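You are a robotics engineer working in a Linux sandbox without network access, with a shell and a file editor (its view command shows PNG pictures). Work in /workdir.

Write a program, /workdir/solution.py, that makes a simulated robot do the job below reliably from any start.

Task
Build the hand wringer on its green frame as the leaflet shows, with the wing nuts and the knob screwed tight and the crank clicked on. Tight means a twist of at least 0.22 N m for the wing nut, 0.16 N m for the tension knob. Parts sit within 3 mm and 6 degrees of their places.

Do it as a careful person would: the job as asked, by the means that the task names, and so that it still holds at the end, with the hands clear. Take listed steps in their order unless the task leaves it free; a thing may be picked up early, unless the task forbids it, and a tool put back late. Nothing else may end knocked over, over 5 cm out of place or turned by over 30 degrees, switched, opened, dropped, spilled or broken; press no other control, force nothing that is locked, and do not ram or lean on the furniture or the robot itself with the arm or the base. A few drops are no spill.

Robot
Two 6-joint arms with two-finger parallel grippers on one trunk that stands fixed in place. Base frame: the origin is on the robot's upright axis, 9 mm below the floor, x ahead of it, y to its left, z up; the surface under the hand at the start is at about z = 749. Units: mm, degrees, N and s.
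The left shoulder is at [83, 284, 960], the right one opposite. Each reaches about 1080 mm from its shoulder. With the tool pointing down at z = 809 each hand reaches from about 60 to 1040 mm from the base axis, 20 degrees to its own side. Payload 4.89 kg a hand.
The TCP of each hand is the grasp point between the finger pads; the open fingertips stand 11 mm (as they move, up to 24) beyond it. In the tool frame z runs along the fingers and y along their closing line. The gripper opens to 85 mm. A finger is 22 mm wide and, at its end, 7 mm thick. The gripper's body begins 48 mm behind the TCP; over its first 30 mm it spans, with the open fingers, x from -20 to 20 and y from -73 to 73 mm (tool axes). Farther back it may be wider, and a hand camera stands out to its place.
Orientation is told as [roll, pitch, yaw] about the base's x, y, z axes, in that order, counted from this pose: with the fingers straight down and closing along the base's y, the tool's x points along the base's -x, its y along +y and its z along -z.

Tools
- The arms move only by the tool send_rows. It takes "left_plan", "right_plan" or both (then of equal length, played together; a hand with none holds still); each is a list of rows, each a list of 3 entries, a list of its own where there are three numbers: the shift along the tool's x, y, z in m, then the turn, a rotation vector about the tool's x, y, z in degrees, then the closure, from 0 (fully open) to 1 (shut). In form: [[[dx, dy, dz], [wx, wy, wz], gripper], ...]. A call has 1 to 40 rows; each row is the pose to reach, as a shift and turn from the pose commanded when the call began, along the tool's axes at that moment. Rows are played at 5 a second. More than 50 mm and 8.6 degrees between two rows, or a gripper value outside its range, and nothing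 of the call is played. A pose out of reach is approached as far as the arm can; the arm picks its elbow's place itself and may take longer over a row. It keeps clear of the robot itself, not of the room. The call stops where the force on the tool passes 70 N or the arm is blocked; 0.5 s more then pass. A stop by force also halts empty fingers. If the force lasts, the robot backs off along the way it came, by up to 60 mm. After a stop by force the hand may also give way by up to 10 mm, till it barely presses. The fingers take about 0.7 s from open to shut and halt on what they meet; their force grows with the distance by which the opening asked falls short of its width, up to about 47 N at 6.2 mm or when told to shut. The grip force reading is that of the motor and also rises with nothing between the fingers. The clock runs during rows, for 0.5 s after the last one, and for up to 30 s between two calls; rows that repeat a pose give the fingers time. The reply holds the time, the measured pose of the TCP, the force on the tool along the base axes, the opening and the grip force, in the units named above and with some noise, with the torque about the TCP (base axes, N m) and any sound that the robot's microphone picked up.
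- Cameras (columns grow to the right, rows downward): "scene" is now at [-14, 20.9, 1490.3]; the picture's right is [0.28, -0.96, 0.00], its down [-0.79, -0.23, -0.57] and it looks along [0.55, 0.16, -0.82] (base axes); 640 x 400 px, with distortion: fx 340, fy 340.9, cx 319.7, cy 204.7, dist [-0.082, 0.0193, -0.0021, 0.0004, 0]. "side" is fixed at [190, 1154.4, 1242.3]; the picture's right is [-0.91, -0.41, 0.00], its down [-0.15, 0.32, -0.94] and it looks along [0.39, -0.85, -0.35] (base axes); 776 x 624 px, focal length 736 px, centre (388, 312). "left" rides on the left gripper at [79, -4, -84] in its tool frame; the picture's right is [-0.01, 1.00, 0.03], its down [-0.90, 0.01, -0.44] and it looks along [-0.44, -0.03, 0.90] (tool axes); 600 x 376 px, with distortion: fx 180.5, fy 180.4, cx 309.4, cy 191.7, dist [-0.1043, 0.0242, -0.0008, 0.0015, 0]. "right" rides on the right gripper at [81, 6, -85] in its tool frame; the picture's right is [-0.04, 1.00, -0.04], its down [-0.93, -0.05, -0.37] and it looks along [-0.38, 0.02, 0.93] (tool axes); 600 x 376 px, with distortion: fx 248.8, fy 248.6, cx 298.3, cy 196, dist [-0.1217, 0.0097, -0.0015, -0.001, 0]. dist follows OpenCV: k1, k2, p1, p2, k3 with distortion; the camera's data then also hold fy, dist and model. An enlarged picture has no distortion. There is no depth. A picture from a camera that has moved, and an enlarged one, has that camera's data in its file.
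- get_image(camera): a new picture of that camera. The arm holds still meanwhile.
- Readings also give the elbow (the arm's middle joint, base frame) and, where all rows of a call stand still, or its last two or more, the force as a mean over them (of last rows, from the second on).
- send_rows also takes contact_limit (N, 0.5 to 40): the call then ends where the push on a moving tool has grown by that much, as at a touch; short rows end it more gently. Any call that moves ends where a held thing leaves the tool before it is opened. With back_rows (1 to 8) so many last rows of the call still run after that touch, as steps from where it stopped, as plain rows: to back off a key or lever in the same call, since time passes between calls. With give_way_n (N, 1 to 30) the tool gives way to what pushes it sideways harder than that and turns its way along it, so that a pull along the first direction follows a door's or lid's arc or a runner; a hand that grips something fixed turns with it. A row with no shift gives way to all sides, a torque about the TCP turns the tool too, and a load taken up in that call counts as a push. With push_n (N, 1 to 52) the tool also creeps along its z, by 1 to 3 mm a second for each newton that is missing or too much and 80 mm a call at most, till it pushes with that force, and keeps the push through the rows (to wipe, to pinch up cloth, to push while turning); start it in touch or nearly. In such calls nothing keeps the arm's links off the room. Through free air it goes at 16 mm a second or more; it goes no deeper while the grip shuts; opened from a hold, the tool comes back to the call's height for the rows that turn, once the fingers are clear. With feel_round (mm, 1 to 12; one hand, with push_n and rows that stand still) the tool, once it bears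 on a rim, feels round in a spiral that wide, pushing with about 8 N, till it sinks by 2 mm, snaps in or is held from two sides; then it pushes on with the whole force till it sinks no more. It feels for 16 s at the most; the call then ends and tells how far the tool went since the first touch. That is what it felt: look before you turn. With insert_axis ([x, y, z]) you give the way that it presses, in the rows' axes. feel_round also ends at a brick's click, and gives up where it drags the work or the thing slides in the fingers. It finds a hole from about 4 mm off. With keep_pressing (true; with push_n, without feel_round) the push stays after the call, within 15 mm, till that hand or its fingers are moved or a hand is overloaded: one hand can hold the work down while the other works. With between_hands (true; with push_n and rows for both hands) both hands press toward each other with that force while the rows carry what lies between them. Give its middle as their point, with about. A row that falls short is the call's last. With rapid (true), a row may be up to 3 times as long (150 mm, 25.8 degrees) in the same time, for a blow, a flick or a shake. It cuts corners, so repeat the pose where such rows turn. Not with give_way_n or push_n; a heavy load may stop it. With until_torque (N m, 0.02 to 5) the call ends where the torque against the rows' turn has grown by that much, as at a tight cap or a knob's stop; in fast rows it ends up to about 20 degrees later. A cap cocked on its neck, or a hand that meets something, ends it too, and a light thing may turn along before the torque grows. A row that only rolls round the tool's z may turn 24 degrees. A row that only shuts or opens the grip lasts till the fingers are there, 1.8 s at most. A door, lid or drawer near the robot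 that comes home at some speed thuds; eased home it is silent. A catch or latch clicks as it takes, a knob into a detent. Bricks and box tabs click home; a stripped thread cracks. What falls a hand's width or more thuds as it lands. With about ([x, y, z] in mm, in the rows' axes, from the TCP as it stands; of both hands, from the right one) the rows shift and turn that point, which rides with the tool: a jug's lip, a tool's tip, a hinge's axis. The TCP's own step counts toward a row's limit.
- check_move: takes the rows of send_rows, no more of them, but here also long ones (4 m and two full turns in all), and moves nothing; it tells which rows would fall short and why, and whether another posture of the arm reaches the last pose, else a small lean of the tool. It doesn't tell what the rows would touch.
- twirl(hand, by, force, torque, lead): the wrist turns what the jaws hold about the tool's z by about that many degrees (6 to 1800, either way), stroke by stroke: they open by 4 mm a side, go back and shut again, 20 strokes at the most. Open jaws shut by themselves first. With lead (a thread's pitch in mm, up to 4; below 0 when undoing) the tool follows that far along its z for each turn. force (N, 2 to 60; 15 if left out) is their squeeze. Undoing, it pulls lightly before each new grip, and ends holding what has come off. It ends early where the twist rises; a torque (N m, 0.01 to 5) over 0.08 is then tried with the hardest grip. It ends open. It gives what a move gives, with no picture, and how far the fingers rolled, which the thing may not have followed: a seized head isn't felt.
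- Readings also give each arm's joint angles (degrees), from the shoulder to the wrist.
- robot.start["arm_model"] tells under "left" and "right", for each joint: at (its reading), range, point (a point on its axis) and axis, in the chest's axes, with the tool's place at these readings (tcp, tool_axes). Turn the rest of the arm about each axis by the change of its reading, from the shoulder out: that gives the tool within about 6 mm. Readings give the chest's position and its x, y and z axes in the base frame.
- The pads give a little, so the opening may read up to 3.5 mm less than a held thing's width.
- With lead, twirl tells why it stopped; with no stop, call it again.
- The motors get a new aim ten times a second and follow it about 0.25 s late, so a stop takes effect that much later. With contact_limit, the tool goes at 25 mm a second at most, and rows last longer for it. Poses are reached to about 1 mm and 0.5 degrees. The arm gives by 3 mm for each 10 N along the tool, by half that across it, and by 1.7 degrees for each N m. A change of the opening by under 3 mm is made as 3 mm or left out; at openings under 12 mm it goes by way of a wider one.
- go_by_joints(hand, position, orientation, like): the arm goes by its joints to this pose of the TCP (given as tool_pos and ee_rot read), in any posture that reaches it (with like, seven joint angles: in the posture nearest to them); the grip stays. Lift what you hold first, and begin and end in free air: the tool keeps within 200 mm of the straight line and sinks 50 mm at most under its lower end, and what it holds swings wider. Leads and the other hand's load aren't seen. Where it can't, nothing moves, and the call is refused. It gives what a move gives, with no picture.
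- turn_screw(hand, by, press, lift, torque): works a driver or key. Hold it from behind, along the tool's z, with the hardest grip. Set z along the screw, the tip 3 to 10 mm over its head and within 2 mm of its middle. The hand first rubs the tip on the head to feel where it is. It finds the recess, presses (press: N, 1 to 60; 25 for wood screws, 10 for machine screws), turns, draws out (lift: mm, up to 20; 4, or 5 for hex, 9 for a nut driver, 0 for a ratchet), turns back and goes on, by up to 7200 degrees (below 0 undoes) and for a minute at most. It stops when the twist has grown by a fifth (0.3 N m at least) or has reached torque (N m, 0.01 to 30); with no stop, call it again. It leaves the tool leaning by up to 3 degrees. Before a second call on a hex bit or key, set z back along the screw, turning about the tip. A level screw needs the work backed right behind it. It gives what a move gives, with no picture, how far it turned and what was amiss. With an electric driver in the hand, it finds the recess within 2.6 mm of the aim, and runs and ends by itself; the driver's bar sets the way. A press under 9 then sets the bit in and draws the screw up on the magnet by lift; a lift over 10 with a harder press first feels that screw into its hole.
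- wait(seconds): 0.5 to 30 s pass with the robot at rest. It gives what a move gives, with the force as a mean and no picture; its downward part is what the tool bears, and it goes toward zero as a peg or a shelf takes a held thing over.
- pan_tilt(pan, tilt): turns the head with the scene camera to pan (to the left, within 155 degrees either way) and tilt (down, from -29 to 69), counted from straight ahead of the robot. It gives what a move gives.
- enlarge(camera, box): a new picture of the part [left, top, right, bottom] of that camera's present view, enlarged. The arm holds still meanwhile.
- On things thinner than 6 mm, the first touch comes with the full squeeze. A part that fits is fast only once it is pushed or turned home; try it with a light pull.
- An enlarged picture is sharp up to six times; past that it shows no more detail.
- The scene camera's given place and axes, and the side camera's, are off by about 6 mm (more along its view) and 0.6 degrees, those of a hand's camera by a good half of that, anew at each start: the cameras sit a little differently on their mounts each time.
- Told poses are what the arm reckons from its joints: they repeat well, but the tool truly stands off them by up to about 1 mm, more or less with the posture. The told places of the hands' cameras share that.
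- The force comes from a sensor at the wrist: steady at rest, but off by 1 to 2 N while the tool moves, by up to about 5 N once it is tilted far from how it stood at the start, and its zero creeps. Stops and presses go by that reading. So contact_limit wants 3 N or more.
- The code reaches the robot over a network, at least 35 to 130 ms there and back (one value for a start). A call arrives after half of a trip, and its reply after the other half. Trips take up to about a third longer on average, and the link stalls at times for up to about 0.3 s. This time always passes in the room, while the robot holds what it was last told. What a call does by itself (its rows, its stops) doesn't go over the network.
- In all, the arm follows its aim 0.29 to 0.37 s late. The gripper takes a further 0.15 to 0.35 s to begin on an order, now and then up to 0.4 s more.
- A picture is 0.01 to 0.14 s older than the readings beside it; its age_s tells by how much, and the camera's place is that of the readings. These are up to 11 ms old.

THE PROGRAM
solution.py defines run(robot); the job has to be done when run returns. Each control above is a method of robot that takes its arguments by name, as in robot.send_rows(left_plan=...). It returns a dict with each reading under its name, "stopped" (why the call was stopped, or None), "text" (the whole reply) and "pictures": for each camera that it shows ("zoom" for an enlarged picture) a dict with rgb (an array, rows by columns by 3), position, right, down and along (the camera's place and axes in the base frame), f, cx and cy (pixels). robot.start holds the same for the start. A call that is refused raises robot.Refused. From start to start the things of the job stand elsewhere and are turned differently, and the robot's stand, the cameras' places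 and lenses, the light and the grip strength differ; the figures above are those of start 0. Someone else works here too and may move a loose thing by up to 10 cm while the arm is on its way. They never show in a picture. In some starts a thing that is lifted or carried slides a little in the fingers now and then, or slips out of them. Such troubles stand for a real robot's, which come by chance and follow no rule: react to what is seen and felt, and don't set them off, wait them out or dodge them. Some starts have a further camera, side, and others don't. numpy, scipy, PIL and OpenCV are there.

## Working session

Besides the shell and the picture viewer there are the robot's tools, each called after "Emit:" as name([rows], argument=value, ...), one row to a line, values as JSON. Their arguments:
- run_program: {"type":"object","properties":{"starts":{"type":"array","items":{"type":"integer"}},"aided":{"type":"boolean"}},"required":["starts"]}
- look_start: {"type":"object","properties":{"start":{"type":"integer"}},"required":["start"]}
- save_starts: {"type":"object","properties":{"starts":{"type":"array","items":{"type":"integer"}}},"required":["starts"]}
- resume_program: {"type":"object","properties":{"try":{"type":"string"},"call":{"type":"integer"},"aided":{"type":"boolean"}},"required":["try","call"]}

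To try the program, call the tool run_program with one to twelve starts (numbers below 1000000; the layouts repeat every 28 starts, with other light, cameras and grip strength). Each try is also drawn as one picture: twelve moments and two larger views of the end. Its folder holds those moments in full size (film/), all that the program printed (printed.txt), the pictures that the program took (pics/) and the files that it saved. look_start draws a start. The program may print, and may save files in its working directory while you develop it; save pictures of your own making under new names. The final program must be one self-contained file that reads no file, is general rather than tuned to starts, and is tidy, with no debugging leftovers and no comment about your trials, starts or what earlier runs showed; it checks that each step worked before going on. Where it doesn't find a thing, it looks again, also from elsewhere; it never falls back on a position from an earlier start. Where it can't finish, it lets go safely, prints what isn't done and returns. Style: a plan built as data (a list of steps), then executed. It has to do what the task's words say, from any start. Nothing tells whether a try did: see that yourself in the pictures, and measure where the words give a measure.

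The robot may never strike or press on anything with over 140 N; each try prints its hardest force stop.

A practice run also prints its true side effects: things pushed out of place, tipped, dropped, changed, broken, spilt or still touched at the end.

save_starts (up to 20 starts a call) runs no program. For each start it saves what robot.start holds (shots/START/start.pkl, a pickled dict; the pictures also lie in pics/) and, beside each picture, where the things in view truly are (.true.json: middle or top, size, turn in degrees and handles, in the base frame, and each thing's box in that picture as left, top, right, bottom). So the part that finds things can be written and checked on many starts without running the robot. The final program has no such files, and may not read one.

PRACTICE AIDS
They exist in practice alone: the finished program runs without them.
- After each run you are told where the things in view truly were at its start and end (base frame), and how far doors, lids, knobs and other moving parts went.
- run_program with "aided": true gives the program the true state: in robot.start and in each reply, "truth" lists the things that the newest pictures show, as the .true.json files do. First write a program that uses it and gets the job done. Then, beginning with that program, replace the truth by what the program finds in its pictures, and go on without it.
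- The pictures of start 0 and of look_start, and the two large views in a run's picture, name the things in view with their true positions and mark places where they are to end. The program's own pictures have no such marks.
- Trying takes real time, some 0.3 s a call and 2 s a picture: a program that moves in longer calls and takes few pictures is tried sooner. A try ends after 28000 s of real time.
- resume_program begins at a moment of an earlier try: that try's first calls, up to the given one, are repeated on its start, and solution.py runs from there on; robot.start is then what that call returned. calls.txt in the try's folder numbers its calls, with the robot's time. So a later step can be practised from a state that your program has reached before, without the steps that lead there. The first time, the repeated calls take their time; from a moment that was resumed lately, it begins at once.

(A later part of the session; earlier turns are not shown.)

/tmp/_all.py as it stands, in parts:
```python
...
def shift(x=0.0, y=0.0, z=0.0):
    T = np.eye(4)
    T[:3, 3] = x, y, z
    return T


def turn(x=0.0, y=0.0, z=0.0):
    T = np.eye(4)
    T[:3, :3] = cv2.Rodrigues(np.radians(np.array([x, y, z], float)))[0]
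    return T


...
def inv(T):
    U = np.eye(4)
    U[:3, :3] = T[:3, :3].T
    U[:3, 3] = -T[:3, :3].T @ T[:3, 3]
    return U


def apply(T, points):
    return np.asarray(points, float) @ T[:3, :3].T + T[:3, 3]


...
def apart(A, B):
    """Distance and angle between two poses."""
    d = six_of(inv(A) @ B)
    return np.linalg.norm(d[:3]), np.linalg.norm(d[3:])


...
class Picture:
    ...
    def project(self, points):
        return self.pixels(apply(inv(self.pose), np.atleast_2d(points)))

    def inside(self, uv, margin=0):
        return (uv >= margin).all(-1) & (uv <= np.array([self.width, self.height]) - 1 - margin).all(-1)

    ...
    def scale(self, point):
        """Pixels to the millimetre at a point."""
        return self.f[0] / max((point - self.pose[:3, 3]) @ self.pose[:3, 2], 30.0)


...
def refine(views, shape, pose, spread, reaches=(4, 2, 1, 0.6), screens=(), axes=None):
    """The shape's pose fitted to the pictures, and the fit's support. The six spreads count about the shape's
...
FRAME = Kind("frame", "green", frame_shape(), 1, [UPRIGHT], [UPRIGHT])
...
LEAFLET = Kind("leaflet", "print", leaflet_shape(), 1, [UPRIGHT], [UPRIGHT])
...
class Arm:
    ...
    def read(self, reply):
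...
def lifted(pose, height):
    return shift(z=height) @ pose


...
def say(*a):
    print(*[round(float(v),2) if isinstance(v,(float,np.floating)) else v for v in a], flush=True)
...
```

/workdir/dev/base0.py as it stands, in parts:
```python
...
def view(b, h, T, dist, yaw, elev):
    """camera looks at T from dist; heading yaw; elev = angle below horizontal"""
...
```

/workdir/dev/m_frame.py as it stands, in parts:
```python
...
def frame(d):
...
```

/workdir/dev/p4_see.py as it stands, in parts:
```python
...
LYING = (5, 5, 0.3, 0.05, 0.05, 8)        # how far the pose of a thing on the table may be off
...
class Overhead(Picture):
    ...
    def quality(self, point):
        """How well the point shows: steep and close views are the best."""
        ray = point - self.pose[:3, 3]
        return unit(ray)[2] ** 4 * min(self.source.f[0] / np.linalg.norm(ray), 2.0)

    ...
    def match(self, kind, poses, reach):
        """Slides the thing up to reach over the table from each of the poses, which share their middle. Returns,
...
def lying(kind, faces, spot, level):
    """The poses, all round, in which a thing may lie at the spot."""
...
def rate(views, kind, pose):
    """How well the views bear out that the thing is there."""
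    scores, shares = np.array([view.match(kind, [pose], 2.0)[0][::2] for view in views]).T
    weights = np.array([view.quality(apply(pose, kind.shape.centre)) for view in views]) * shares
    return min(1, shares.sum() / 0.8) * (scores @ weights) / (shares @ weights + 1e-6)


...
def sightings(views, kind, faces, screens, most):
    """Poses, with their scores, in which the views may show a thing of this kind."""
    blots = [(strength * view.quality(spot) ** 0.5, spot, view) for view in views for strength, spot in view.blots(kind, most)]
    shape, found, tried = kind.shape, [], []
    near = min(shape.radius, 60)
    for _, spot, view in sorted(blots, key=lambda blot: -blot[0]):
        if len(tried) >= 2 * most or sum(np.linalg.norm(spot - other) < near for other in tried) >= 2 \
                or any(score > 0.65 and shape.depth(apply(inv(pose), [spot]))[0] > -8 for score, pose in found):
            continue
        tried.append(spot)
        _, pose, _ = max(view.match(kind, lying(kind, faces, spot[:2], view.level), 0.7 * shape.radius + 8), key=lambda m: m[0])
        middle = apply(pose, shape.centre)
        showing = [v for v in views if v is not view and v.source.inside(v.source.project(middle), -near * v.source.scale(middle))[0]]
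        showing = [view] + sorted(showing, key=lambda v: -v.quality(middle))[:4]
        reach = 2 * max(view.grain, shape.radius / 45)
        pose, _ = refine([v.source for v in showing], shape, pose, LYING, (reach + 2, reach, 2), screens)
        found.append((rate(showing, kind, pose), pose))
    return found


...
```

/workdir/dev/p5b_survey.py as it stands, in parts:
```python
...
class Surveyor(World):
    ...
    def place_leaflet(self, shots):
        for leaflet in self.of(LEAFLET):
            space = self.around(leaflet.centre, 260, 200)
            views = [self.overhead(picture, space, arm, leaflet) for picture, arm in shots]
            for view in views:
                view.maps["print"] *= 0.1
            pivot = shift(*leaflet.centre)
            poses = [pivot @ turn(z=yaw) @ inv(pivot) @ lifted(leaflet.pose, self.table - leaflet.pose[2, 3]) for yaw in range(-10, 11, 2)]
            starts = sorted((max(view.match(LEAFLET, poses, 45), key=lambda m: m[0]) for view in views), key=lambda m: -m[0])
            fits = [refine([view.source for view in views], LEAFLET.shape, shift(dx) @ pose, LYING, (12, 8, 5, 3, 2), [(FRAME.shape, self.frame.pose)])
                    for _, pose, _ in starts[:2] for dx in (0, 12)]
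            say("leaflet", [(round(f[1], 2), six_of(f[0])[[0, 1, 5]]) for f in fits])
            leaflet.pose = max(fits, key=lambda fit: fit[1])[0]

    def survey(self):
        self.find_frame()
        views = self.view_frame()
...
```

```bash
cd /workdir/dev; cat p6_hand.py p7_job.py x_dev.py x_seed.py x_exp1.py x_exp2.py x_sweep.py lib.py fake.py t_plan.py build.sh
```

```text
# ---------------------------------------------------------------- taking, turning over and setting down

MOST_LEAN = 56.0
GRIPPED = (3, 0.5, 3, 0.5, 4, 0.7)        # the same in the fingers, along the tool's axes


@functools.lru_cache(None)
def fits_round(kind, grasp):
    """Whether the open hand goes round the part without touching it."""
    return all(distance(gripper(round(grasp.opening)), backed(grasp.pose, k), kind.shape, UPRIGHT, 2) > 1.5 for k in (0, 15, 30))


class Handler(Surveyor):
    def stand_off(self, kind):
        return 90 if kind.shape.radius < 70 else 160

    def can_take(self, arm, thing, pose, grasp):
        """Whether the hand has room to take the thing, or to set it down, at this pose with this grasp."""
        tool = pose @ grasp.pose
        if -tool[2, 2] < math.cos(math.radians(MOST_LEAN)) or not fits_round(thing.kind, grasp):
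            return False
        if apply(tool, gripper(round(grasp.width)).corners)[:, 2].min() < self.table + 1.3:
            return False
        approach = [backed(tool, k) for k in (0, self.stand_off(thing.kind), 15, 30, 45, 70)]
        load = Load(thing, grasp, inv(grasp.pose))
        return (self.is_clear(arm, approach, grasp.opening, 2.5, skip=[thing], floor=False)
                and self.is_clear(arm, [lifted(tool, h) for h in (20, 45)], grasp.width, 1.0, load=load))

    def takes(self, thing, pose, choices):
        """Those of the choices, (cost, arm, grasp, ...), with which the thing can be taken: the best first, each
        with the twin pose that it applies to."""
        rated = []
        for choice, twin in itertools.product(choices, thing.kind.twins):
            cost, arm, grasp = choice[:3]
            tool = pose @ twin @ grasp.pose
            posture = -tool[2, 2] > math.cos(math.radians(MOST_LEAN)) and arm.posture(tool)
            if posture:
                rated.append((cost + abs(posture[1]) / 90 + 3 * (1 + tool[2, 2]), choice, pose @ twin))
        for _, choice, twin in sorted(rated, key=lambda r: r[0]):
            if self.can_take(choice[1], thing, twin, choice[2]):
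                yield choice, twin

    def free_spots(self, thing, most=14):
        """Bare places on the table for setting the thing down, the roomy and near ones first."""
        low, high = self.area.min(0), self.area.max(0)
        spots = np.array([(x, y) for x in np.arange(low[0], high[0], 20) for y in np.arange(low[1], high[1], 20)])
        sides = ConvexHull(self.area).equations
        radius = thing.kind.shape.radius
        inside = -(spots @ sides[:, :2].T + sides[:, 2]).max(1)
        others = np.vstack([apply(t.pose, t.kind.shape.skin[::2])[:, :2] for t in self.things if t is not thing])
        room = KDTree(others).query(spots)[0]
        detour = np.linalg.norm(spots - thing.centre[:2], axis=1) + np.linalg.norm(spots - self.frame.centre[:2], axis=1)
        worth = np.minimum(room, 110) - 0.08 * detour
        found = []
        for k in np.argsort(-worth):
            if inside[k] > 0.6 * radius and room[k] > min(radius + 10, 50) and len(found) < most \
                    and all(np.linalg.norm(spots[k] - spot) > 55 for spot in found):
                found.append(spots[k])
        return found

    def relay(self, thing, ways, again=True):
        """How to set the thing down elsewhere, so that it can then be taken in one of the ways: an arm, a grasp,
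        the twin pose that the grasp applies to and the new pose. None if there is no such move."""
        kind = thing.kind
        choices = [(g.cost * 0.3, arm, g) for arm in self.arms for g in kind.holds + kind.others]
        firsts = list(itertools.islice(self.takes(thing, thing.pose, choices), 40))
        for spot, face in itertools.product(self.free_spots(thing), kind.faces):
            for yaw in range(0, 360, 30):
                rest = shift(*spot, self.table) @ turn(z=yaw) @ face
                if all(distance(kind.shape, rest, t.kind.shape, t.pose, 10) >= 10 for t in self.things if t is not thing) \
                        and next(self.takes(thing, rest, ways), None):
                    for (_, arm, grasp), twin in firsts:
                        if self.can_take(arm, thing, rest, grasp):
                            return arm, grasp, twin, rest
        return None

    def locate(self, arm, thing):
        """Measures a lying thing anew from where the hand is."""
        picture = arm.look(thing.corners)
        old = thing.pose
        thing.pose, support = refine([picture], thing.kind.shape, thing.pose, LYING, (10, 7, 4, 3, 2, 1, 0.6),
                                     self.screens(picture, arm, thing))
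        say("locate", thing.kind.name, arm.name, support, six_of(inv(old) @ thing.pose))
        dbg("locate " + thing.kind.name, picture, [(thing.kind.shape, thing.pose)])

    def pick(self, arm, thing, grasp):
        self.go(arm, backed(thing.pose @ grasp.pose, self.stand_off(thing.kind)), grasp.opening)
        self.locate(arm, thing)
        tool = thing.pose @ grasp.pose
        arm.move(backed(tool, 42))
        stopped = arm.feel_to(tool, 7, 5)
        if not stopped:
            arm.set_gap(0)
        say(" grip", stopped, arm.gap, grasp.width, six_of(inv(tool) @ arm.pose), arm.force)
        if stopped or abs(arm.gap - grasp.width) > 4:
            arm.set_gap(grasp.opening)
            arm.move(backed(tool, 70), 20)
            raise Trouble("the fingers did not close on the " + thing.kind.name)
        arm.load, thing.state = Load(thing, grasp, inv(arm.pose) @ thing.pose), "held"
        arm.move(lifted(arm.aim, 45), 15)
        say(" lifted", arm.gap, arm.force, arm.torque)

    def measure_load(self, arm, also=()):
        """Measures how the load lies in the fingers, from a picture that also holds the other points."""
        load = arm.load
        shape = load.thing.kind.shape
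        picture = arm.look(np.vstack([apply(arm.pose @ load.pose, shape.corners), *also]), 15)
        pose, support = refine([picture], shape, picture.tool @ load.pose, GRIPPED, (3, 2, 1, 0.6),
                               [arm.screen(picture)], picture.tool)
        say(" in hand", support, six_of(inv(picture.tool) @ pose @ inv(load.pose)))
        load.pose = inv(picture.tool) @ pose
        dbg("held " + load.thing.kind.name, picture, [(shape, pose)])
        return picture

    def let_go(self, arm, state, back=50):
        load = arm.load
        load.thing.pose, load.thing.state = arm.pose @ load.pose, state
        arm.set_gap(load.grasp.opening)
        say(" let go", arm.gap, arm.reply.get("sound"), [k for k in arm.reply if "press" in k or "heard" in k or "micro" in k])
        arm.load = None
        arm.move(backed(arm.aim, back), 15, settle=1)

    def set_down(self, arm, rest):
        thing = arm.load.thing
        self.go(arm, lifted(rest, 25) @ inv(arm.load.pose))
        self.measure_load(arm)
        arm.move(lifted(rest, 6) @ inv(arm.load.pose))
        stopped = arm.feel_to(lifted(rest, -1.5) @ inv(arm.load.pose), 4, 1.5)
        say(" set down", stopped, six_of(inv(rest) @ arm.pose @ arm.load.pose), arm.force)
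        self.let_go(arm, "loose")
        thing.pose = rest

    def fetch(self, kind, ways):
        """Gets a part of this kind into a hand in one of the ways, (cost, arm, grasp, ...), and returns that way."""
        for _ in range(3):
            things = [t for t in self.things if t.kind is kind and t.state == "loose"]
            direct = [(thing, *take) for thing in things for take in itertools.islice(self.takes(thing, thing.pose, ways), 1)]
            if direct:
                thing, way, thing.pose = min(direct, key=lambda d: d[1][0])
                self.pick(way[1], thing, way[2])
                return way
            for thing in things:
                move = self.relay(thing, ways)
                if move:
                    arm, grasp, thing.pose, rest = move
                    say("relay", kind.name, arm.name, grasp.width, grasp.cost, six_of(rest))
                    self.pick(arm, thing, grasp)
                    self.set_down(arm, rest)
                    break
            else:
                break
        raise Trouble("there is no room to take the " + kind.name)


# ---------------------------------------------------------------- the fitting of the parts

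@dataclass
class Step:
    skill: str
    kind: Kind
    seat: np.ndarray          # the part's place, in the frame's axes
    entry: float = 0.0        # how far above its place it comes to its guides
    slide: float = 0.0        # how far it may be left to slide down them


class Builder(Handler):
    def ways_down(self, step):
        """The ways to lower the part toward its seat: cost, arm, grasp and the height at which the hand must let go."""
        seat, ways = self.frame.pose @ step.seat, []
        for arm, grasp in itertools.product(self.arms, step.kind.holds):
            reached = None
            for height in np.r_[step.entry + 60, np.arange(step.entry + 15, step.slide, -12), np.arange(step.slide, -1, -2)]:
                if not self.is_clear(arm, [lifted(seat, height) @ grasp.pose], grasp.opening, 2.0):
                    break
                reached = height
            if reached is not None and reached <= step.slide:
                spin = arm.posture(lifted(seat, reached) @ grasp.pose)[1]
                ways.append((grasp.cost + reached / 10 + abs(spin) / 90, arm, grasp, reached))
        return ways

    def sight(self, arm, guide, points):
        """Measures the load and its guide in one picture; returns the guide's pose as this hand sees it."""
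        picture = self.measure_load(arm, [points])
        screens = self.screens(picture, arm, guide) + [(arm.load.thing.kind.shape, picture.tool @ arm.load.pose)]
        pose, support = refine([picture], guide.kind.shape, guide.pose, (1, 1, 0.7, 0.05, 0.05, 0.1), (2, 1, 0.6), screens)
        say(" guide", support, six_of(inv(guide.pose) @ pose))
        return pose if support > 0.4 else guide.pose

    def lower(self, step):
        _, arm, grasp, release = self.fetch(step.kind, self.ways_down(step))
        say("==", step.kind.name, arm.name, grasp.cost, "release at", release)
        load = arm.load
        self.go(arm, lifted(self.frame.pose @ step.seat, step.entry + 12) @ inv(load.pose))
        mouth = apply(lifted(self.frame.pose @ step.seat, step.entry - 15), step.kind.shape.corners)
        seat = self.sight(arm, self.frame, mouth + np.sign(mouth - mouth.mean(0)) * 15) @ step.seat

        def at(height):
            return lifted(seat, height) @ inv(load.pose)
        arm.settle_at(at(step.entry + 4))
        for height, length in ((max(step.entry - 10, release + 3), 2), (release + 3, 5), (release or -1.5, 1.5)):
            stopped = arm.feel_to(at(height), 10, length)
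            say(" down", height, stopped and stopped[:20], six_of(inv(seat) @ arm.pose @ load.pose), arm.force, arm.torque)
            if stopped:
                break
        self.let_go(arm, "fitted", max(50, step.entry + 20 - release))
        load.thing.pose = self.frame.pose @ step.seat
        self.inspect(arm, load.thing)

    def inspect(self, arm, thing):
        picture = arm.look(thing.corners)
        pose, support = refine([picture], thing.kind.shape, thing.pose, (2, 2, 3, 2, 2, 2), (3, 2, 1, 0.6),
                               self.screens(picture, arm, thing))
        say(" seated", support, six_of(inv(thing.pose) @ pose))
        dbg("seated " + thing.kind.name, picture, [(thing.kind.shape, pose)])


ENDS = (POST_Y, -POST_Y)
PLAN = [Step("lower", PAN, shift(z=8), entry=76),
        *[Step("lower", PALE, shift(0, y, SLOT_FLOOR), entry=140, slide=84) for y in ENDS],
        Step("lower", GREY, shift(z=GREY_AXIS), entry=126),
        Step("lower", WHITE, shift(z=WHITE_AXIS), entry=80),
        *[Step("lower", DARK, shift(0, y, WHITE_AXIS + 1), entry=69, slide=24) for y in ENDS],
        *[Step("lower", SPRING, shift(0, y, 152), entry=46) for y in ENDS],
        Step("lower", BAR, shift(z=180), entry=18),
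        Step("lower", GUARD, shift(0, 132.8, 50), entry=106),
        Step("lower", BRIDGE, shift(z=POST_TOP), entry=29)]

# ---- dev helpers
import pickle, os, time
from PIL import Image
np.set_printoptions(precision=2, suppress=True, linewidth=200)
def say(*a):
    print(*[round(float(v),2) if isinstance(v,(float,np.floating)) else v for v in a], flush=True)
def draw(p, items, scale=1, rot=True):
    im=cv2.resize(p.rgb,None,fx=scale,fy=scale,interpolation=cv2.INTER_CUBIC).copy()
    for shape,T in items:
        idx,uv,n,o=shown_edges(p,shape,inv(p.pose)@T,most=1500)
        for q,oo in zip(uv,o):
            q=(q+0.5)*scale-0.5
            cv2.circle(im,(int(q[0]*16),int(q[1]*16)),10,(255,0,255) if oo else (0,255,255),-1,cv2.LINE_AA,4)
    return np.ascontiguousarray(im[::-1,::-1] if rot else im)
_n=[0]
def dbg(name,p,items=()):
    _n[0]+=1
    Image.fromarray(draw(p,items,rot=p.tool is not None)).save(f'd{_n[0]:03d}_{name.replace(" ","_")}.png')
class Counted:
    '''counts calls, so that a moment can be named to resume_program'''
    def __init__(s,robot,n=0): s._r=robot; s._n=n; s.start=robot.start; s.Refused=robot.Refused
    def __getattr__(s,k):
        f=getattr(s._r,k)
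        def call(**a):
            s._n+=1
            return f(**a)
        return call
def save_state(w,name):
    st=dict(things=[(t.kind.name,t.pose,t.state) for t in w.things],arms=[(a.mount,a.told_mount,a.closure,None if a.load is None else (w.things.index(a.load.thing),a.load.grasp.pose,a.load.grasp.width,a.load.pose),dict(rgb=a.view.rgb,f=a.view.f[0],fy=a.view.f[1],cx=a.view.centre[0],cy=a.view.centre[1],dist=a.view.dist),a.aim,a.doubt) for a in w.arms],n=w.robot._n,area=w.area)
    pickle.dump(st,open(f'state_{name}.pkl','wb')); say('STATE',name,'call',w.robot._n)
def load_state(robot,path,start,cls=None):
    st=pickle.load(open(path,'rb')); robot=Counted(robot,st['n'])
    class Fake:
        def __getattr__(s,k): return getattr(robot,k)
    f=Fake(); f.start=pickle.load(open(f'/workdir/shots/{start}/start.pkl','rb'))
    w=(cls or Builder)(f); w.robot=robot; w.area=st['area']
    K={k.name:k for k in globals().values() if isinstance(k,Kind)}
    w.things=[Thing(K[n],p,s) for n,p,s in st['things']]; w.frame=[t for t in w.things if t.kind is FRAME][0]
    rep=robot.wait(seconds=0.5)
    for a,(m,tm,c,l,v,aim,doubt) in zip(w.arms,st['arms']):
        a.robot=robot; a.mount,a.told_mount,a.closure=m,tm,c; a.read(rep); a.aim,a.doubt=aim,doubt
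        a.view=Picture(v,np.eye(4))
        if l: a.load=Load(w.things[l[0]],Grasp(l[1],l[2]),l[3])
    return w
def side(w,pts,name,cam='side',margin=20,items=()):
    v=Picture(w.robot.get_image(camera=cam)['pictures'][cam]) if not hasattr(w,'_v'+cam) else getattr(w,'_v'+cam)
    setattr(w,'_v'+cam,v)
    dbg(name,Picture(enlarged(w.robot,cam,v,pts,margin)),items)
KEPT=[]
def pdict(p): return dict(rgb=p.rgb,f=p.f[0],fy=p.f[1],cx=p.centre[0],cy=p.centre[1],dist=p.dist,pose=p.pose,tool=p.tool)
def keep(cam,p,**more): KEPT.append(dict(pdict(p),cam=cam,**more))
def seed0(w):
    w.frame=Thing(FRAME,shift(620.6,218.3,749.2)@turn(z=-6.5),'fixed'); w.things=[w.frame]
    K={k.name:k for k in LOOSE}
    import json
    for t in json.load(open('/workdir/shots/0/pics/000_scene.true.json'))['things']:
        k=K[t['name']]; x,y,z=t['centre']
        yaw=t['yaw']+(0 if k in (GREY,WHITE,NUT) else 90)
        w.things.append(Thing(k,shift(x,y,749.4)@turn(z=yaw)@k.faces[0]))
    w.things.append(Thing(CRANK,shift(480.5,11.1,762.4)@turn(z=-4.2)))
    w.things.append(Thing(KNOB,motion(np.array([317,-16.8,768.9,12.8,89.1,.8]))))
    w.things.append(Thing(STAND,shift(374,-174,749.4)@turn(z=-13.4)))
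    w.area=np.vstack([t.corners[:,:2] for t in w.things])
def do(w,k,step):
    for attempt in range(3):
        try:
            getattr(w,step.skill)(step); break
        except Trouble as e:
            say('TROUBLE',e)
            for a in w.arms:
                if a.load and 'left the tool' in str(e):
                    say(a.reply['text'].split('head pan')[-1], six_of(a.pose)); a.load.thing.state='loose'; a.load=None
                elif a.load: raise
    save_state(w,str(k))
def run(robot):
    w=load_state(robot,'/workdir/runs/013_start0/state_cal.pkl',0)
    for k,step in enumerate(PLAN): do(w,k,step)
def roll(w,arm,angle,dz=0,step=20,**o):
    n=math.ceil(abs(angle)/step)
    rows=[[[0,0,dz*k/n/1000],[0,0,angle*k/n],arm.closure] for k in range(1,n+1)]
    before=arm.pose
    r=arm.read(w.robot.send_rows(**{arm.name+'_plan':rows},**o))
    if r['stopped'] or 'push_n' in o: arm.reckon(arm.pose,30)
    else: arm.reckon(arm.aim@shift(z=dz)@turn(z=angle))
    return r
def run(robot):
    w=load_state(robot,'/workdir/runs/013_start0/state_cal.pkl',0); do(w,11,PLAN[11])
    stud=w.frame.pose@shift(*STUDS[0],0)
    ways=[]
    arm=w.arms[0]
    for g in NUT.holds[:1]:
        yaw=[y for y in range(0,360,15) if (p:=arm.posture(lifted(stud,226)@turn(z=y)@g.pose)) and 75<p[1]<=90][0]
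        ways.append((0,arm,g,yaw))
    _,arm,g,yaw=w.fetch(NUT,ways); L=arm.load
    seat=stud@turn(z=yaw)
    w.go(arm,lifted(seat,240)@inv(L.pose))
    fr=w.sight(arm,w.frame,apply(stud,box(pm(40),pm(20),(200,226))))
    seat=fr@inv(w.frame.pose)@seat
    def st(n,r=None): say(n,six_of(inv(seat)@arm.pose@L.pose),'F',arm.force,'T',arm.torque,'gap',arm.gap,arm.reply[arm.name+'_joint angles'][-1],(arm.reply['stopped'] or '')[:70],arm.reply.get('heard',''))
    arm.settle_at(lifted(seat,229)@inv(L.pose)); st('above'); save_state(w,'above')
    arm.feel_to(lifted(seat,212)@inv(L.pose),5,1); st('touch')
    arm.follow([arm.aim]*3,push_n=5); st('push')
    for k in range(6):
        roll(w,arm,30,step=10,push_n=5,until_torque=0.15); st('turn')
    for k in range(3):
        arm.set_gap(50); st('open')
        if k==0: dbg('nut',arm.look(apply(stud,box(pm(25),pm(25),(200,250)))))
        roll(w,arm,-180); arm.set_gap(0); st('shut')
        roll(w,arm,180,push_n=3,until_torque=0.15); st('turn')
    save_state(w,'nut3')
def run(robot):
    truth={}
    class Spy(Counted):
        def __getattr__(s,k):
            f=Counted.__getattr__(s,k)
            def call(**a):
                r=f(**a)
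                T=r.get('truth') or []
                for t in (T['things'] if isinstance(T,dict) else T): truth[(t['name'],*np.round(np.array(t['centre'][:2])/10))]=t
                return r
            return call
    w=Builder(Spy(robot))
    try: w.survey()
    finally: pickle.dump(dict(pics=KEPT,truth=list(truth.values()),things=[(t.kind.name,t.pose) for t in w.things]),open('sweep.pkl','wb'))
import glob,sys,json
_src=''.join(open('/workdir/dev/'+f).read() for f in open('/workdir/dev/PARTS').read().split()+['x_dev.py'])
open('/tmp/_all.py','w').write(_src)
exec(compile(_src,'/tmp/_all.py','exec'))
K={k.name:k for k in LOOSE}
def pic(d):
    p=Picture({k:d[k] for k in ('rgb','f','fy','cx','cy','dist')},d['pose'],d['tool']); p.cam=d.get('cam'); return p
def truth_things(T):
    table=np.median([t['foot_top_z'][0] for t in T if 'roller' not in t['name']]); out=[]
    for t in T:
        k=K[t['name']]; x,y,z=t['centre']
        yaw=t['yaw']+(0 if k in (GREY,WHITE,NUT,PALE,DARK) else 90)
        out.append(Thing(k,shift(x,y,table)@turn(z=yaw)@k.faces[0]))
    return table,out
# offline stand-in: perfect motion, no pictures; used to test planning only
class FakeRobot:
    Refused=type('Refused',(Exception,),{})
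    def __init__(s,n):
        s.start=pickle.load(open(f'/workdir/shots/{n}/start.pkl','rb')); s.state=dict(s.start); s.rows=0; s.calls=0; s.w=None; s._n=0
        s.T={}
        for a in ('left','right'):
            T=shift(*s.start[a+'_tool_pos']); T[:3,:3]=Rotation.from_euler('xyz',s.start[a+'_ee_rot'],degrees=True).as_matrix()@DOWN[:3,:3]; s.T[a]=T
    def send_rows(s,left_plan=None,right_plan=None,**k):
        s.calls+=1
        for a,rows in (('left',left_plan),('right',right_plan)):
            if not rows: continue
            assert len(rows)<=40
            P=[np.eye(4)]+[motion(np.r_[np.array(r[0])*1000,r[1]]) for r in rows]
            for A,B in zip(P,P[1:]):
                d,an=apart(A,B); d6=six_of(inv(A)@B)
                assert d<=50.01 and (an<=8.6 or (d<.5 and an<=24 and np.linalg.norm(d6[3:5])<.3)),(d,an)
            s.rows+=len(rows); s.T[a]=s.T[a]@P[-1]
            s.state[a+'_tool_pos']=list(s.T[a][:3,3]); s.state[a+'_ee_rot']=list(Rotation.from_matrix((s.T[a]@inv(DOWN))[:3,:3]).as_euler('xyz',degrees=True))
            s.state[a+'_finger_gap']=max(85*(1-rows[-1][2]),getattr(s,'width',0))
        s.state['stopped']=None
        return dict(s.state)
    def wait(s,**k): return dict(s.state)
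def faked(cls):
    class F(cls):
        def locate(s,arm,thing): pass
        def pick(s,arm,thing,grasp): s.robot.width=grasp.width; super().pick(arm,thing,grasp)
        def measure_load(s,arm,also=()): pass
        def sight(s,arm,guide,points): return guide.pose
        def inspect(s,arm,thing): s.robot.width=0
    return F
exec(''.join(open(f).read() for f in ('p1_geom.py','p2_parts.py','p3_robot.py','p5_world.py','p6_hand.py','p7_job.py','x_dev.py','x_seed.py','fake.py')))
_say=say
def say(*a):
    if a[0] in('==','relay','cpu'): _say(*a)
r=FakeRobot(0); w=faked(Builder)(r); seed0(w)
for step in PLAN:
    t=time.process_time(); getattr(w,step.skill)(step); say('cpu',time.process_time()-t,r.calls,r.rows)
#!/bin/bash
cd /workdir/dev
cat "$@" > ../solution.py
python3 -c "import ast;ast.parse(open('/workdir/solution.py').read())"
```

```bash
cd /workdir/dev; ./build.sh $(cat PARTS) x_dev.py x_seed.py x_exp2.py; ls ../runs | tail -30; cat ../runs/013_start0/calls.txt | head -22
```

```text
012_start0
013_start0
014_start0
015_start0
016_start0
017_start101
017_start102
017_start103
017_start104
017_start105
017_start106
017_start107
017_start108
017_start109
017_start110
017_start111
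017_start112
018_start113
019_start113
019_start114
019_start115
019_start116
019_start117
019_start118
019_start119
019_start120
019_start121
019_start122
019_start123
019_start124
1 4.4 s send_rows
2 9.9 s send_rows
3 11.2 s send_rows
4 11.2 s enlarge
5 16.8 s send_rows
6 16.9 s enlarge
7 20.2 s send_rows
8 20.3 s enlarge
9 25.8 s send_rows
10 25.9 s enlarge
11 30.4 s send_rows
12 36.6 s send_rows
13 36.6 s enlarge
14 40.6 s send_rows
15 40.6 s enlarge
16 43.8 s send_rows
17 43.8 s enlarge
18 45.1 s send_rows
19 52.2 s send_rows
20 57.2 s send_rows
21 57.2 s enlarge
22 58.7 s send_rows
```

Emit:
resume_program(try="013_start0", call=18)

```text
start 0: the program crashed; ended at 104 s after 31 calls; force stops 0; side effects: none; picture: runs/020_start0/film.png
truly, at the start (base frame, mm): drip pan middle [509.0, 210.0, 760.0], turned -100.0 degrees; pale bearing block middle [497.0, 344.0, 761.0], turned -136.0 degrees; dark bearing block middle [507.0, 478.0, 766.0], turned 172.0 degrees; coil spring middle [351.0, 46.0, 763.0], turned -152.0 degrees; feed board middle [596.0, -159.0, 755.0], turned -10.0 degrees; pale bearing block middle [546.0, 84.0, 761.0], turned 33.0 degrees; dark bearing block middle [657.0, -34.0, 766.0], turned 129.0 degrees; coil spring middle [432.0, 54.0, 763.0], turned -59.0 degrees; feed board middle [526.0, -272.0, 755.0], turned 21.0 degrees; grey roller middle [727.0, 588.0, 780.0], turned 103.0 degrees; white roller middle [699.0, 664.0, 780.0], turned 103.0 degrees; pressure bar middle [812.0, 331.0, 755.0], turned 156.0 degrees; top bridge middle [398.0, 227.0, 759.0], turned -95.0 degrees; gear guard middle [552.0, 415.0, 803.0], turned -83.0 degrees; wing nut middle [448.0, -109.0, 758.0], turned -13.0 degrees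; wing nut middle [327.0, -303.0, 758.0], turned 42.0 degrees
truly, at the end (base frame, mm): drip pan middle [509.0, 210.0, 760.0], turned -100.0 degrees; pale bearing block middle [497.0, 344.0, 761.0], turned -136.0 degrees; dark bearing block middle [507.0, 478.0, 766.0], turned 172.0 degrees; coil spring middle [351.0, 46.0, 763.0], turned -152.0 degrees; feed board middle [596.0, -159.0, 755.0], turned -10.0 degrees; pale bearing block middle [546.0, 84.0, 761.0], turned 33.0 degrees; dark bearing block middle [657.0, -34.0, 766.0], turned 129.0 degrees; coil spring middle [432.0, 54.0, 763.0], turned -59.0 degrees; feed board middle [526.0, -272.0, 755.0], turned 21.0 degrees; grey roller middle [727.0, 588.0, 780.0], turned 103.0 degrees; white roller middle [699.0, 664.0, 780.0], turned 103.0 degrees; pressure bar middle [812.0, 331.0, 755.0], turned 156.0 degrees; top bridge middle [620.0, 218.0, 957.0], turned -96.0 degrees; gear guard middle [552.0, 415.0, 803.0], turned -83.0 degrees; wing nut middle [443.0, -19.0, 758.0], turned 98.0 degrees; wing nut middle [327.0, -303.0, 758.0], turned 42.0 degrees
locate top bridge left 0.95 [0.03 0.11 0.23 0.   0.   0.19]
 grip None 28.1 28 [-0.42 -0.1   0.1  -0.   -0.   -0.01] [ 1.  -1.1  0.2]
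 lifted 28.1 [ 0.  -0.5 -2.1] [0.08 0.   0.01]
== top bridge left 0.0 release at 0.0
TROUBLE the left arm did not get there: stopped in row 7 (left hand): the held thing left the tool; the commanded pose is now the measured one
, tilt: [16.2, 55.4]
heard: thud
stopped in row 7 (left hand): the held thing left the tool; the commanded pose is now the measured one [ 455.3   224.5  1013.7  -132.87 -121.12   -0.13]
locate top bridge left 0.94 [-1.08  0.13 -0.13  0.01  0.    1.13]
 grip None 28.1 28 [-0.31  0.34  0.27 -0.11 -0.01  0.12] [ 0.3 -0.4  0.2]
 lifted 28.1 [-0.4 -0.7 -2.7] [ 0.11 -0.05  0.  ]
== top bridge left 0.0 release at 0.0
 in hand 0.94 [0.04 0.2  0.44 0.1  0.07 0.1 ]
 guide 0.93 [-0.35  0.38 -0.1   0.01  0.01 -0.01]
 down 19 None [ 0.02 -0.1  18.99  0.18 -0.2   0.19] [ 0.  -0.7 -2. ] [ 0.1  -0.02  0.01]
 down 3.0 None [ 0.28 -0.07  2.6   0.18 -0.1   0.19] [-0.2 -0.7 -2.3] [ 0.11 -0.03  0.02]
 down -1.5 None [ 0.35 -0.31  0.29  0.08 -0.    0.19] [ 0.5 -0.4  2.4] [0.04 0.14 0.04]
 let go 40.7 None []
 seated 0.8 [-0.15  0.16  0.24  0.04  0.07  0.18]
STATE 11 call 42
relay wing nut left 39.8 5.0 [372.53 208.97 748.88   0.     0.   150.  ]
locate wing nut left 0.93 [-0.27  0.05 -0.08 -0.    0.18  0.  ]
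 grip None 0.0 39.8 [-0.15  0.39  0.4   0.16  0.   -0.16] [-1.2 -1.3  0.5]
Traceback (most recent call last):
  File "solution.py", line 1513, in run
    _,arm,g,yaw=w.fetch(NUT,ways); L=arm.load
                ~~~~~~~^^^^^^^^^^
  File "solution.py", line 1342, in fetch
    self.pick(arm, thing, grasp)
    ~~~~~~~~~^^^^^^^^^^^^^^^^^^^
  File "solution.py", line 1293, in pick
    raise Trouble("the fingers did not close on the " + thing.kind.name)
<run_path>.Trouble: the fingers did not close on the wing nut
```

```bash
cd /workdir/dev; cat t_see2.py see2.sh t_leaf.py; cp -r /workdir/dev /workdir/dev_bak_ctx4
```

```text
exec(open('lib.py').read()); exec(open('fake.py').read())
import re
for n in sys.argv[1:]:
    run=sorted(glob.glob(f'../runs/*_start{n}/sweep.pkl'))[-1]
    d=pickle.load(open(run,'rb')); table,things=truth_things(d['truth']); t0=time.time()
    w=Builder(FakeRobot(0)); w.things=[Thing({'frame':FRAME,'leaflet':LEAFLET}[k],p,'fixed') for k,p in d['things'][:2]]; w.frame=w.things[0]
    P=[pic(q) for q in d['pics'] if q['cam'] in('cal','sweep')]
    x=np.array(re.search(r'calibrated \[(.*?)\]',open(run.replace('sweep.pkl','printed.txt')).read()).group(1).split(),float)
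    m0=inv(P[0].tool)@P[0].pose; shots=[]
    for p in P:
        m=inv(p.tool)@p.pose; k=int(apart(m,m0)[0]>.01); a=w.arms[k]; a.told_mount=m@inv(motion(x[6*k:6*k+6])); p.pose=p.tool@a.told_mount; shots.append((p,a))
    views=[]
    for p,a in shots:
        if p.cam=='cal':
            pose=w.overhead(p,w.around(w.frame.centre,220,STUD_TOP),a,w.frame).match(FRAME,[w.frame.pose],55)[0][1]; ray=unit(w.frame.centre-p.pose[:3,3])
            for depth in (0,-10,10):
                fit,sup=refine([p],FRAME.shape,shift(*ray*depth)@pose,(8,8,8,.5,.5,2),(8,6,4,3,2,1.5,1),[a.screen(p)])
                if sup>.68: views.append((p,a,fit)); break
    w.calibrate(views); say(n,'true table',table)
    for p,a in shots: p.pose=p.tool@a.mount
    w.place_leaflet(shots); t1=time.time(); w.take_stock(shots); out=[]
    for kind in LOOSE:
        got=[]
        for t in w.of(kind):
            e=min([np.linalg.norm((u.centre-t.centre)[:2]) for u in things if u.kind is kind] or [0])
            got.append(f'{t.score*100:.0f}'+(f'!ERR{e:.0f}' if e>4 else ''))
        out.append(kind.name.split()[0 if 'block' in kind.name or 'roller' in kind.name else -1]+' '+','.join(got)+(' MISSING' if len(got)<kind.count else ''))
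    print('  =>','; '.join(out),round(t1-t0),round(time.time()-t1))
    ims=[draw(q,[(t.kind.shape,t.pose) for t in w.things])[:374] for q in P[-6:]]
    Image.fromarray(np.vstack([np.hstack(ims[i:i+2]) for i in (0,2,4)])).save(f'/tmp/s{n}.png')
export OMP_NUM_THREADS=1 OPENBLAS_NUM_THREADS=1; (python3 t_see2.py 113 114 115 116 117 118 > /tmp/o1 &  python3 t_see2.py 119 120 121 122 123 124 > /tmp/o2; wait); cat /tmp/o1 /tmp/o2 | sed 's/np.float64//g; s/array//g; s/[()]//g; s/  */ /g' | grep -v calibrated
exec(open('lib.py').read())
from scipy.optimize import least_squares
d=pickle.load(open('/workdir/runs/017_start101/sweep.pkl','rb'))
table,things=truth_things(d['truth']); print(table)
P=[pic(q) for q in d['pics']]
z=P[7]; sc=np.array([640/1280,397/800])
obs=[(z,(np.array((482,183))+.5)*sc-.5,(1,1)),(z,(np.array((1064,261))+.5)*sc-.5,(-1,1)),(z,(np.array((918,654))+.5)*sc-.5,(-1,0)),
 (P[0],np.array((599-347,376-133)),(1,0)),(P[5],np.array((599-(965-600),376-(953-754))),(-1,0)),(P[5],np.array((599-(665-600),376-(866-754))),(1,0))]
def pt(x,s,t): return apply(shift(x[0],x[1],table)@turn(z=x[2]),[x[5]*t,s*x[3]/2,x[4]*t])
r=least_squares(lambda x:np.concatenate([p.project(pt(x,*st))[0]-uv for p,uv,st in obs]),[800,-150,0,380,260,80])
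print(r.x,r.fun)
x=r.x
# rectify the face
W,H=x[3],math.hypot(x[4],x[5])
g=np.array([[pt(x,1-2*u/W,1-v/H) for u in np.arange(-10,W+10,.5)] for v in np.arange(-10,H+10,.5)])
im=sample(z.rgb,z.project(g.reshape(-1,3)).reshape(g.shape[:2]+(2,)))
print(W,H)
Image.fromarray(im).save('/tmp/a.png')
for t in things:
    if 'roller' in t.kind.name: print(t.kind.name,six_of(t.pose))
```

```bash
cd /workdir/dev; python3 - <<'E'
import re
s=open('p4_see.py').read()
old=s[s.index("        _, pose, _ = max(view.match(kind, lying("):s.index("    return found\n\n\ndef search")]
new='''        matches = sorted(view.match(kind, lying(kind, faces, spot[:2], view.level), 0.7 * shape.radius + 8), key=lambda m: -m[0])
        best, first, _ = matches[0]
        rivals = [pose for score, pose, _ in matches if score > max(best - 0.06, 0.3)
                  and all(apart(pose, first @ twin)[1] > 50 for twin in kind.twins)]
        middle = apply(first, shape.centre)
        showing = [v for v in views if v is not view and v.source.inside(v.source.project(middle), -near * v.source.scale(middle))[0]]
        showing = [view] + sorted(showing, key=lambda v: -v.quality(middle))[:4]
        reach = 2 * max(view.grain, shape.radius / 45)
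        for pose in [first] + rivals[:1]:
            pose, _ = refine([v.source for v in showing], shape, pose, LYING, (reach + 2, reach, 2), screens)
            found.append((rate(showing, kind, pose), pose))
'''
s=s.replace(old,new); open('p4_see.py','w').write(s)
s=open('p5b_survey.py').read()
old=s[s.index("            poses = [pivot @ turn(z=yaw)"):s.index('            say("leaflet"')]
new='''            poses = [pivot @ turn(z=yaw) @ inv(pivot) @ lifted(leaflet.pose, self.table - leaflet.pose[2, 3]) for yaw in range(-10, 11, 2)]
            starts = sorted((max(view.match(LEAFLET, poses, 45), key=lambda m: m[0]) for view in views), key=lambda m: -m[0])
            fits = []
            for start in [shift(dx) @ pose for _, pose, _ in starts[:3] for dx in (0, 12)] + poses[::2]:
                fits.append(refine([view.source for view in views], LEAFLET.shape, start, (15, 15, 0.3, 0.05, 0.05, 8),
                                   (18, 12, 8, 5, 3, 2), [(FRAME.shape, self.frame.pose)]))
                if fits[-1][1] > 0.62:
                    break
'''
s=s.replace(old,new); open('p5b_survey.py','w').write(s)
E
time bash see2.sh
```

```text
113 true table 732.0
leaflet [0.2, [ 917.07, -238.03, 13.7 ], 0.28, [ 932.43, -240.56, 11.8 ], 0.19, [ 882. , -245.03, 21.29], 0.18, [ 896.96, -245.71, 22.07], 0.33, [ 925.99, -239.08, 5.05], 0.73, [ 936.99, -239.55, 8.97]]
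 => guard 76; bridge 79; crank 78; board 78,78; bar 82; grey 57; white 68; pan 76; knob 58; stand 80; dark 59,59; nut 66,54; pale 65,59; spring 51,49 6 19
114 true table 742.0
leaflet [0.74, [ 691.98, -158.54, -1.34]]
 => guard 81; bridge 79; crank 80; board 81,77; bar 74; grey 66; white 54; pan 69; knob 58; stand 81; dark 61,54; nut 69,68; pale 62,47; spring 62,56 4 25
115 true table 737.0
leaflet [0.45, [ 722.79, -127.66, -6.91], 0.36, [ 735.57, -126.61, -9.01], 0.64, [ 723.45, -131.39, -2.61]]
 => guard 83; bridge 79; crank 78; board 79,77; bar 77; grey 65; white 64; pan 74; knob 56; stand 81; dark 62,58; nut 68,67; pale 66,63; spring 56,48 5 20
116 true table 747.0
leaflet [0.72, [ 713.87, -202.89, -0.35]]
 => guard 77; bridge 80; crank 80; board 82,80; bar 74; grey 62; white 50; pan 75; knob 61; stand 80; dark 66,64; nut 69,69; pale 60,56; spring 59,55 4 23
117 true table 746.0
leaflet [0.8, [ 731.38, -139.6 , -2.36]]
 => guard 80; bridge 78; crank 77; board 78,77; bar 79; grey 59; white 70; pan 72; knob 61; stand 77; dark 59,56; nut 67,63; pale 58,56; spring 59,57 5 20
118 true table 745.0
leaflet [0.82, [722.05, -67.27, 5.35]]
 => guard 80; bridge 77; crank 75; board 82,77; bar 82; grey 66; white 67; pan 73; knob 62; stand 79; dark 62,59; nut 68,66; pale 65,60; spring 56,55 4 21
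119 true table 744.0
leaflet [0.39, [ 904.9 , -241.78, 11.79], 0.33, [ 916.6 , -241.4 , 11.21], 0.74, [ 864.4 , -224.39, 0.99]]
 => guard 80; bridge 80; crank 80; board 82,80; bar 84; grey 66; white 54; pan 72; knob 65; stand 78; dark 58,57; nut 66,60; pale 58,56; spring 55,52 6 22
120 true table 748.0
leaflet [0.88, [ 787.66, -197.19, -1.58]]
 => guard 77; bridge 80; crank 80; board 84,79; bar 80; grey 69; white 68; pan 75; knob 63; stand 79; dark 69,62; nut 66,65; pale 66,65; spring 53,53 5 20
121 true table 745.0
leaflet [0.87, [1012.87, -145.34, 0.52]]
 => guard 76; bridge 77; crank 73; board 76,75; bar 81; grey 60; white 68; pan 73; knob 62; stand 78; dark 55,52; nut 67,66; pale 61,61; spring 56,53 5 18
122 true table 741.0
leaflet [0.64, [855.04, -36.02, -7.9 ]]
 => guard 80; bridge 79; crank 76; board 83,82; bar 80; grey 67; white 52; pan 72; knob 62; stand 84; dark 67,65; nut 71,68; pale 65,60; spring 60,56 6 23
123 true table 745.0
leaflet [0.73, [777.53, -8.04, -2.03]]
 => guard 82; bridge 78; crank 76; board 75,75; bar 70; grey 67; white 59; pan 72; knob 55; stand 78; dark 65,55; nut 68,52; pale 60,58; spring 55,51 4 24
124 true table 750.0
leaflet [0.71, [829.47, -41.91, 0.14]]
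 => guard 76; bridge 79; crank 77; board 81,79; bar 71; grey 66; white 61; pan 75; knob 64; stand 79; dark 62,62; nut 67,60; pale 66,64; spring 57,56 6 23
real	2m47.539s
user	5m22.145s
sys	0m1.510s
```

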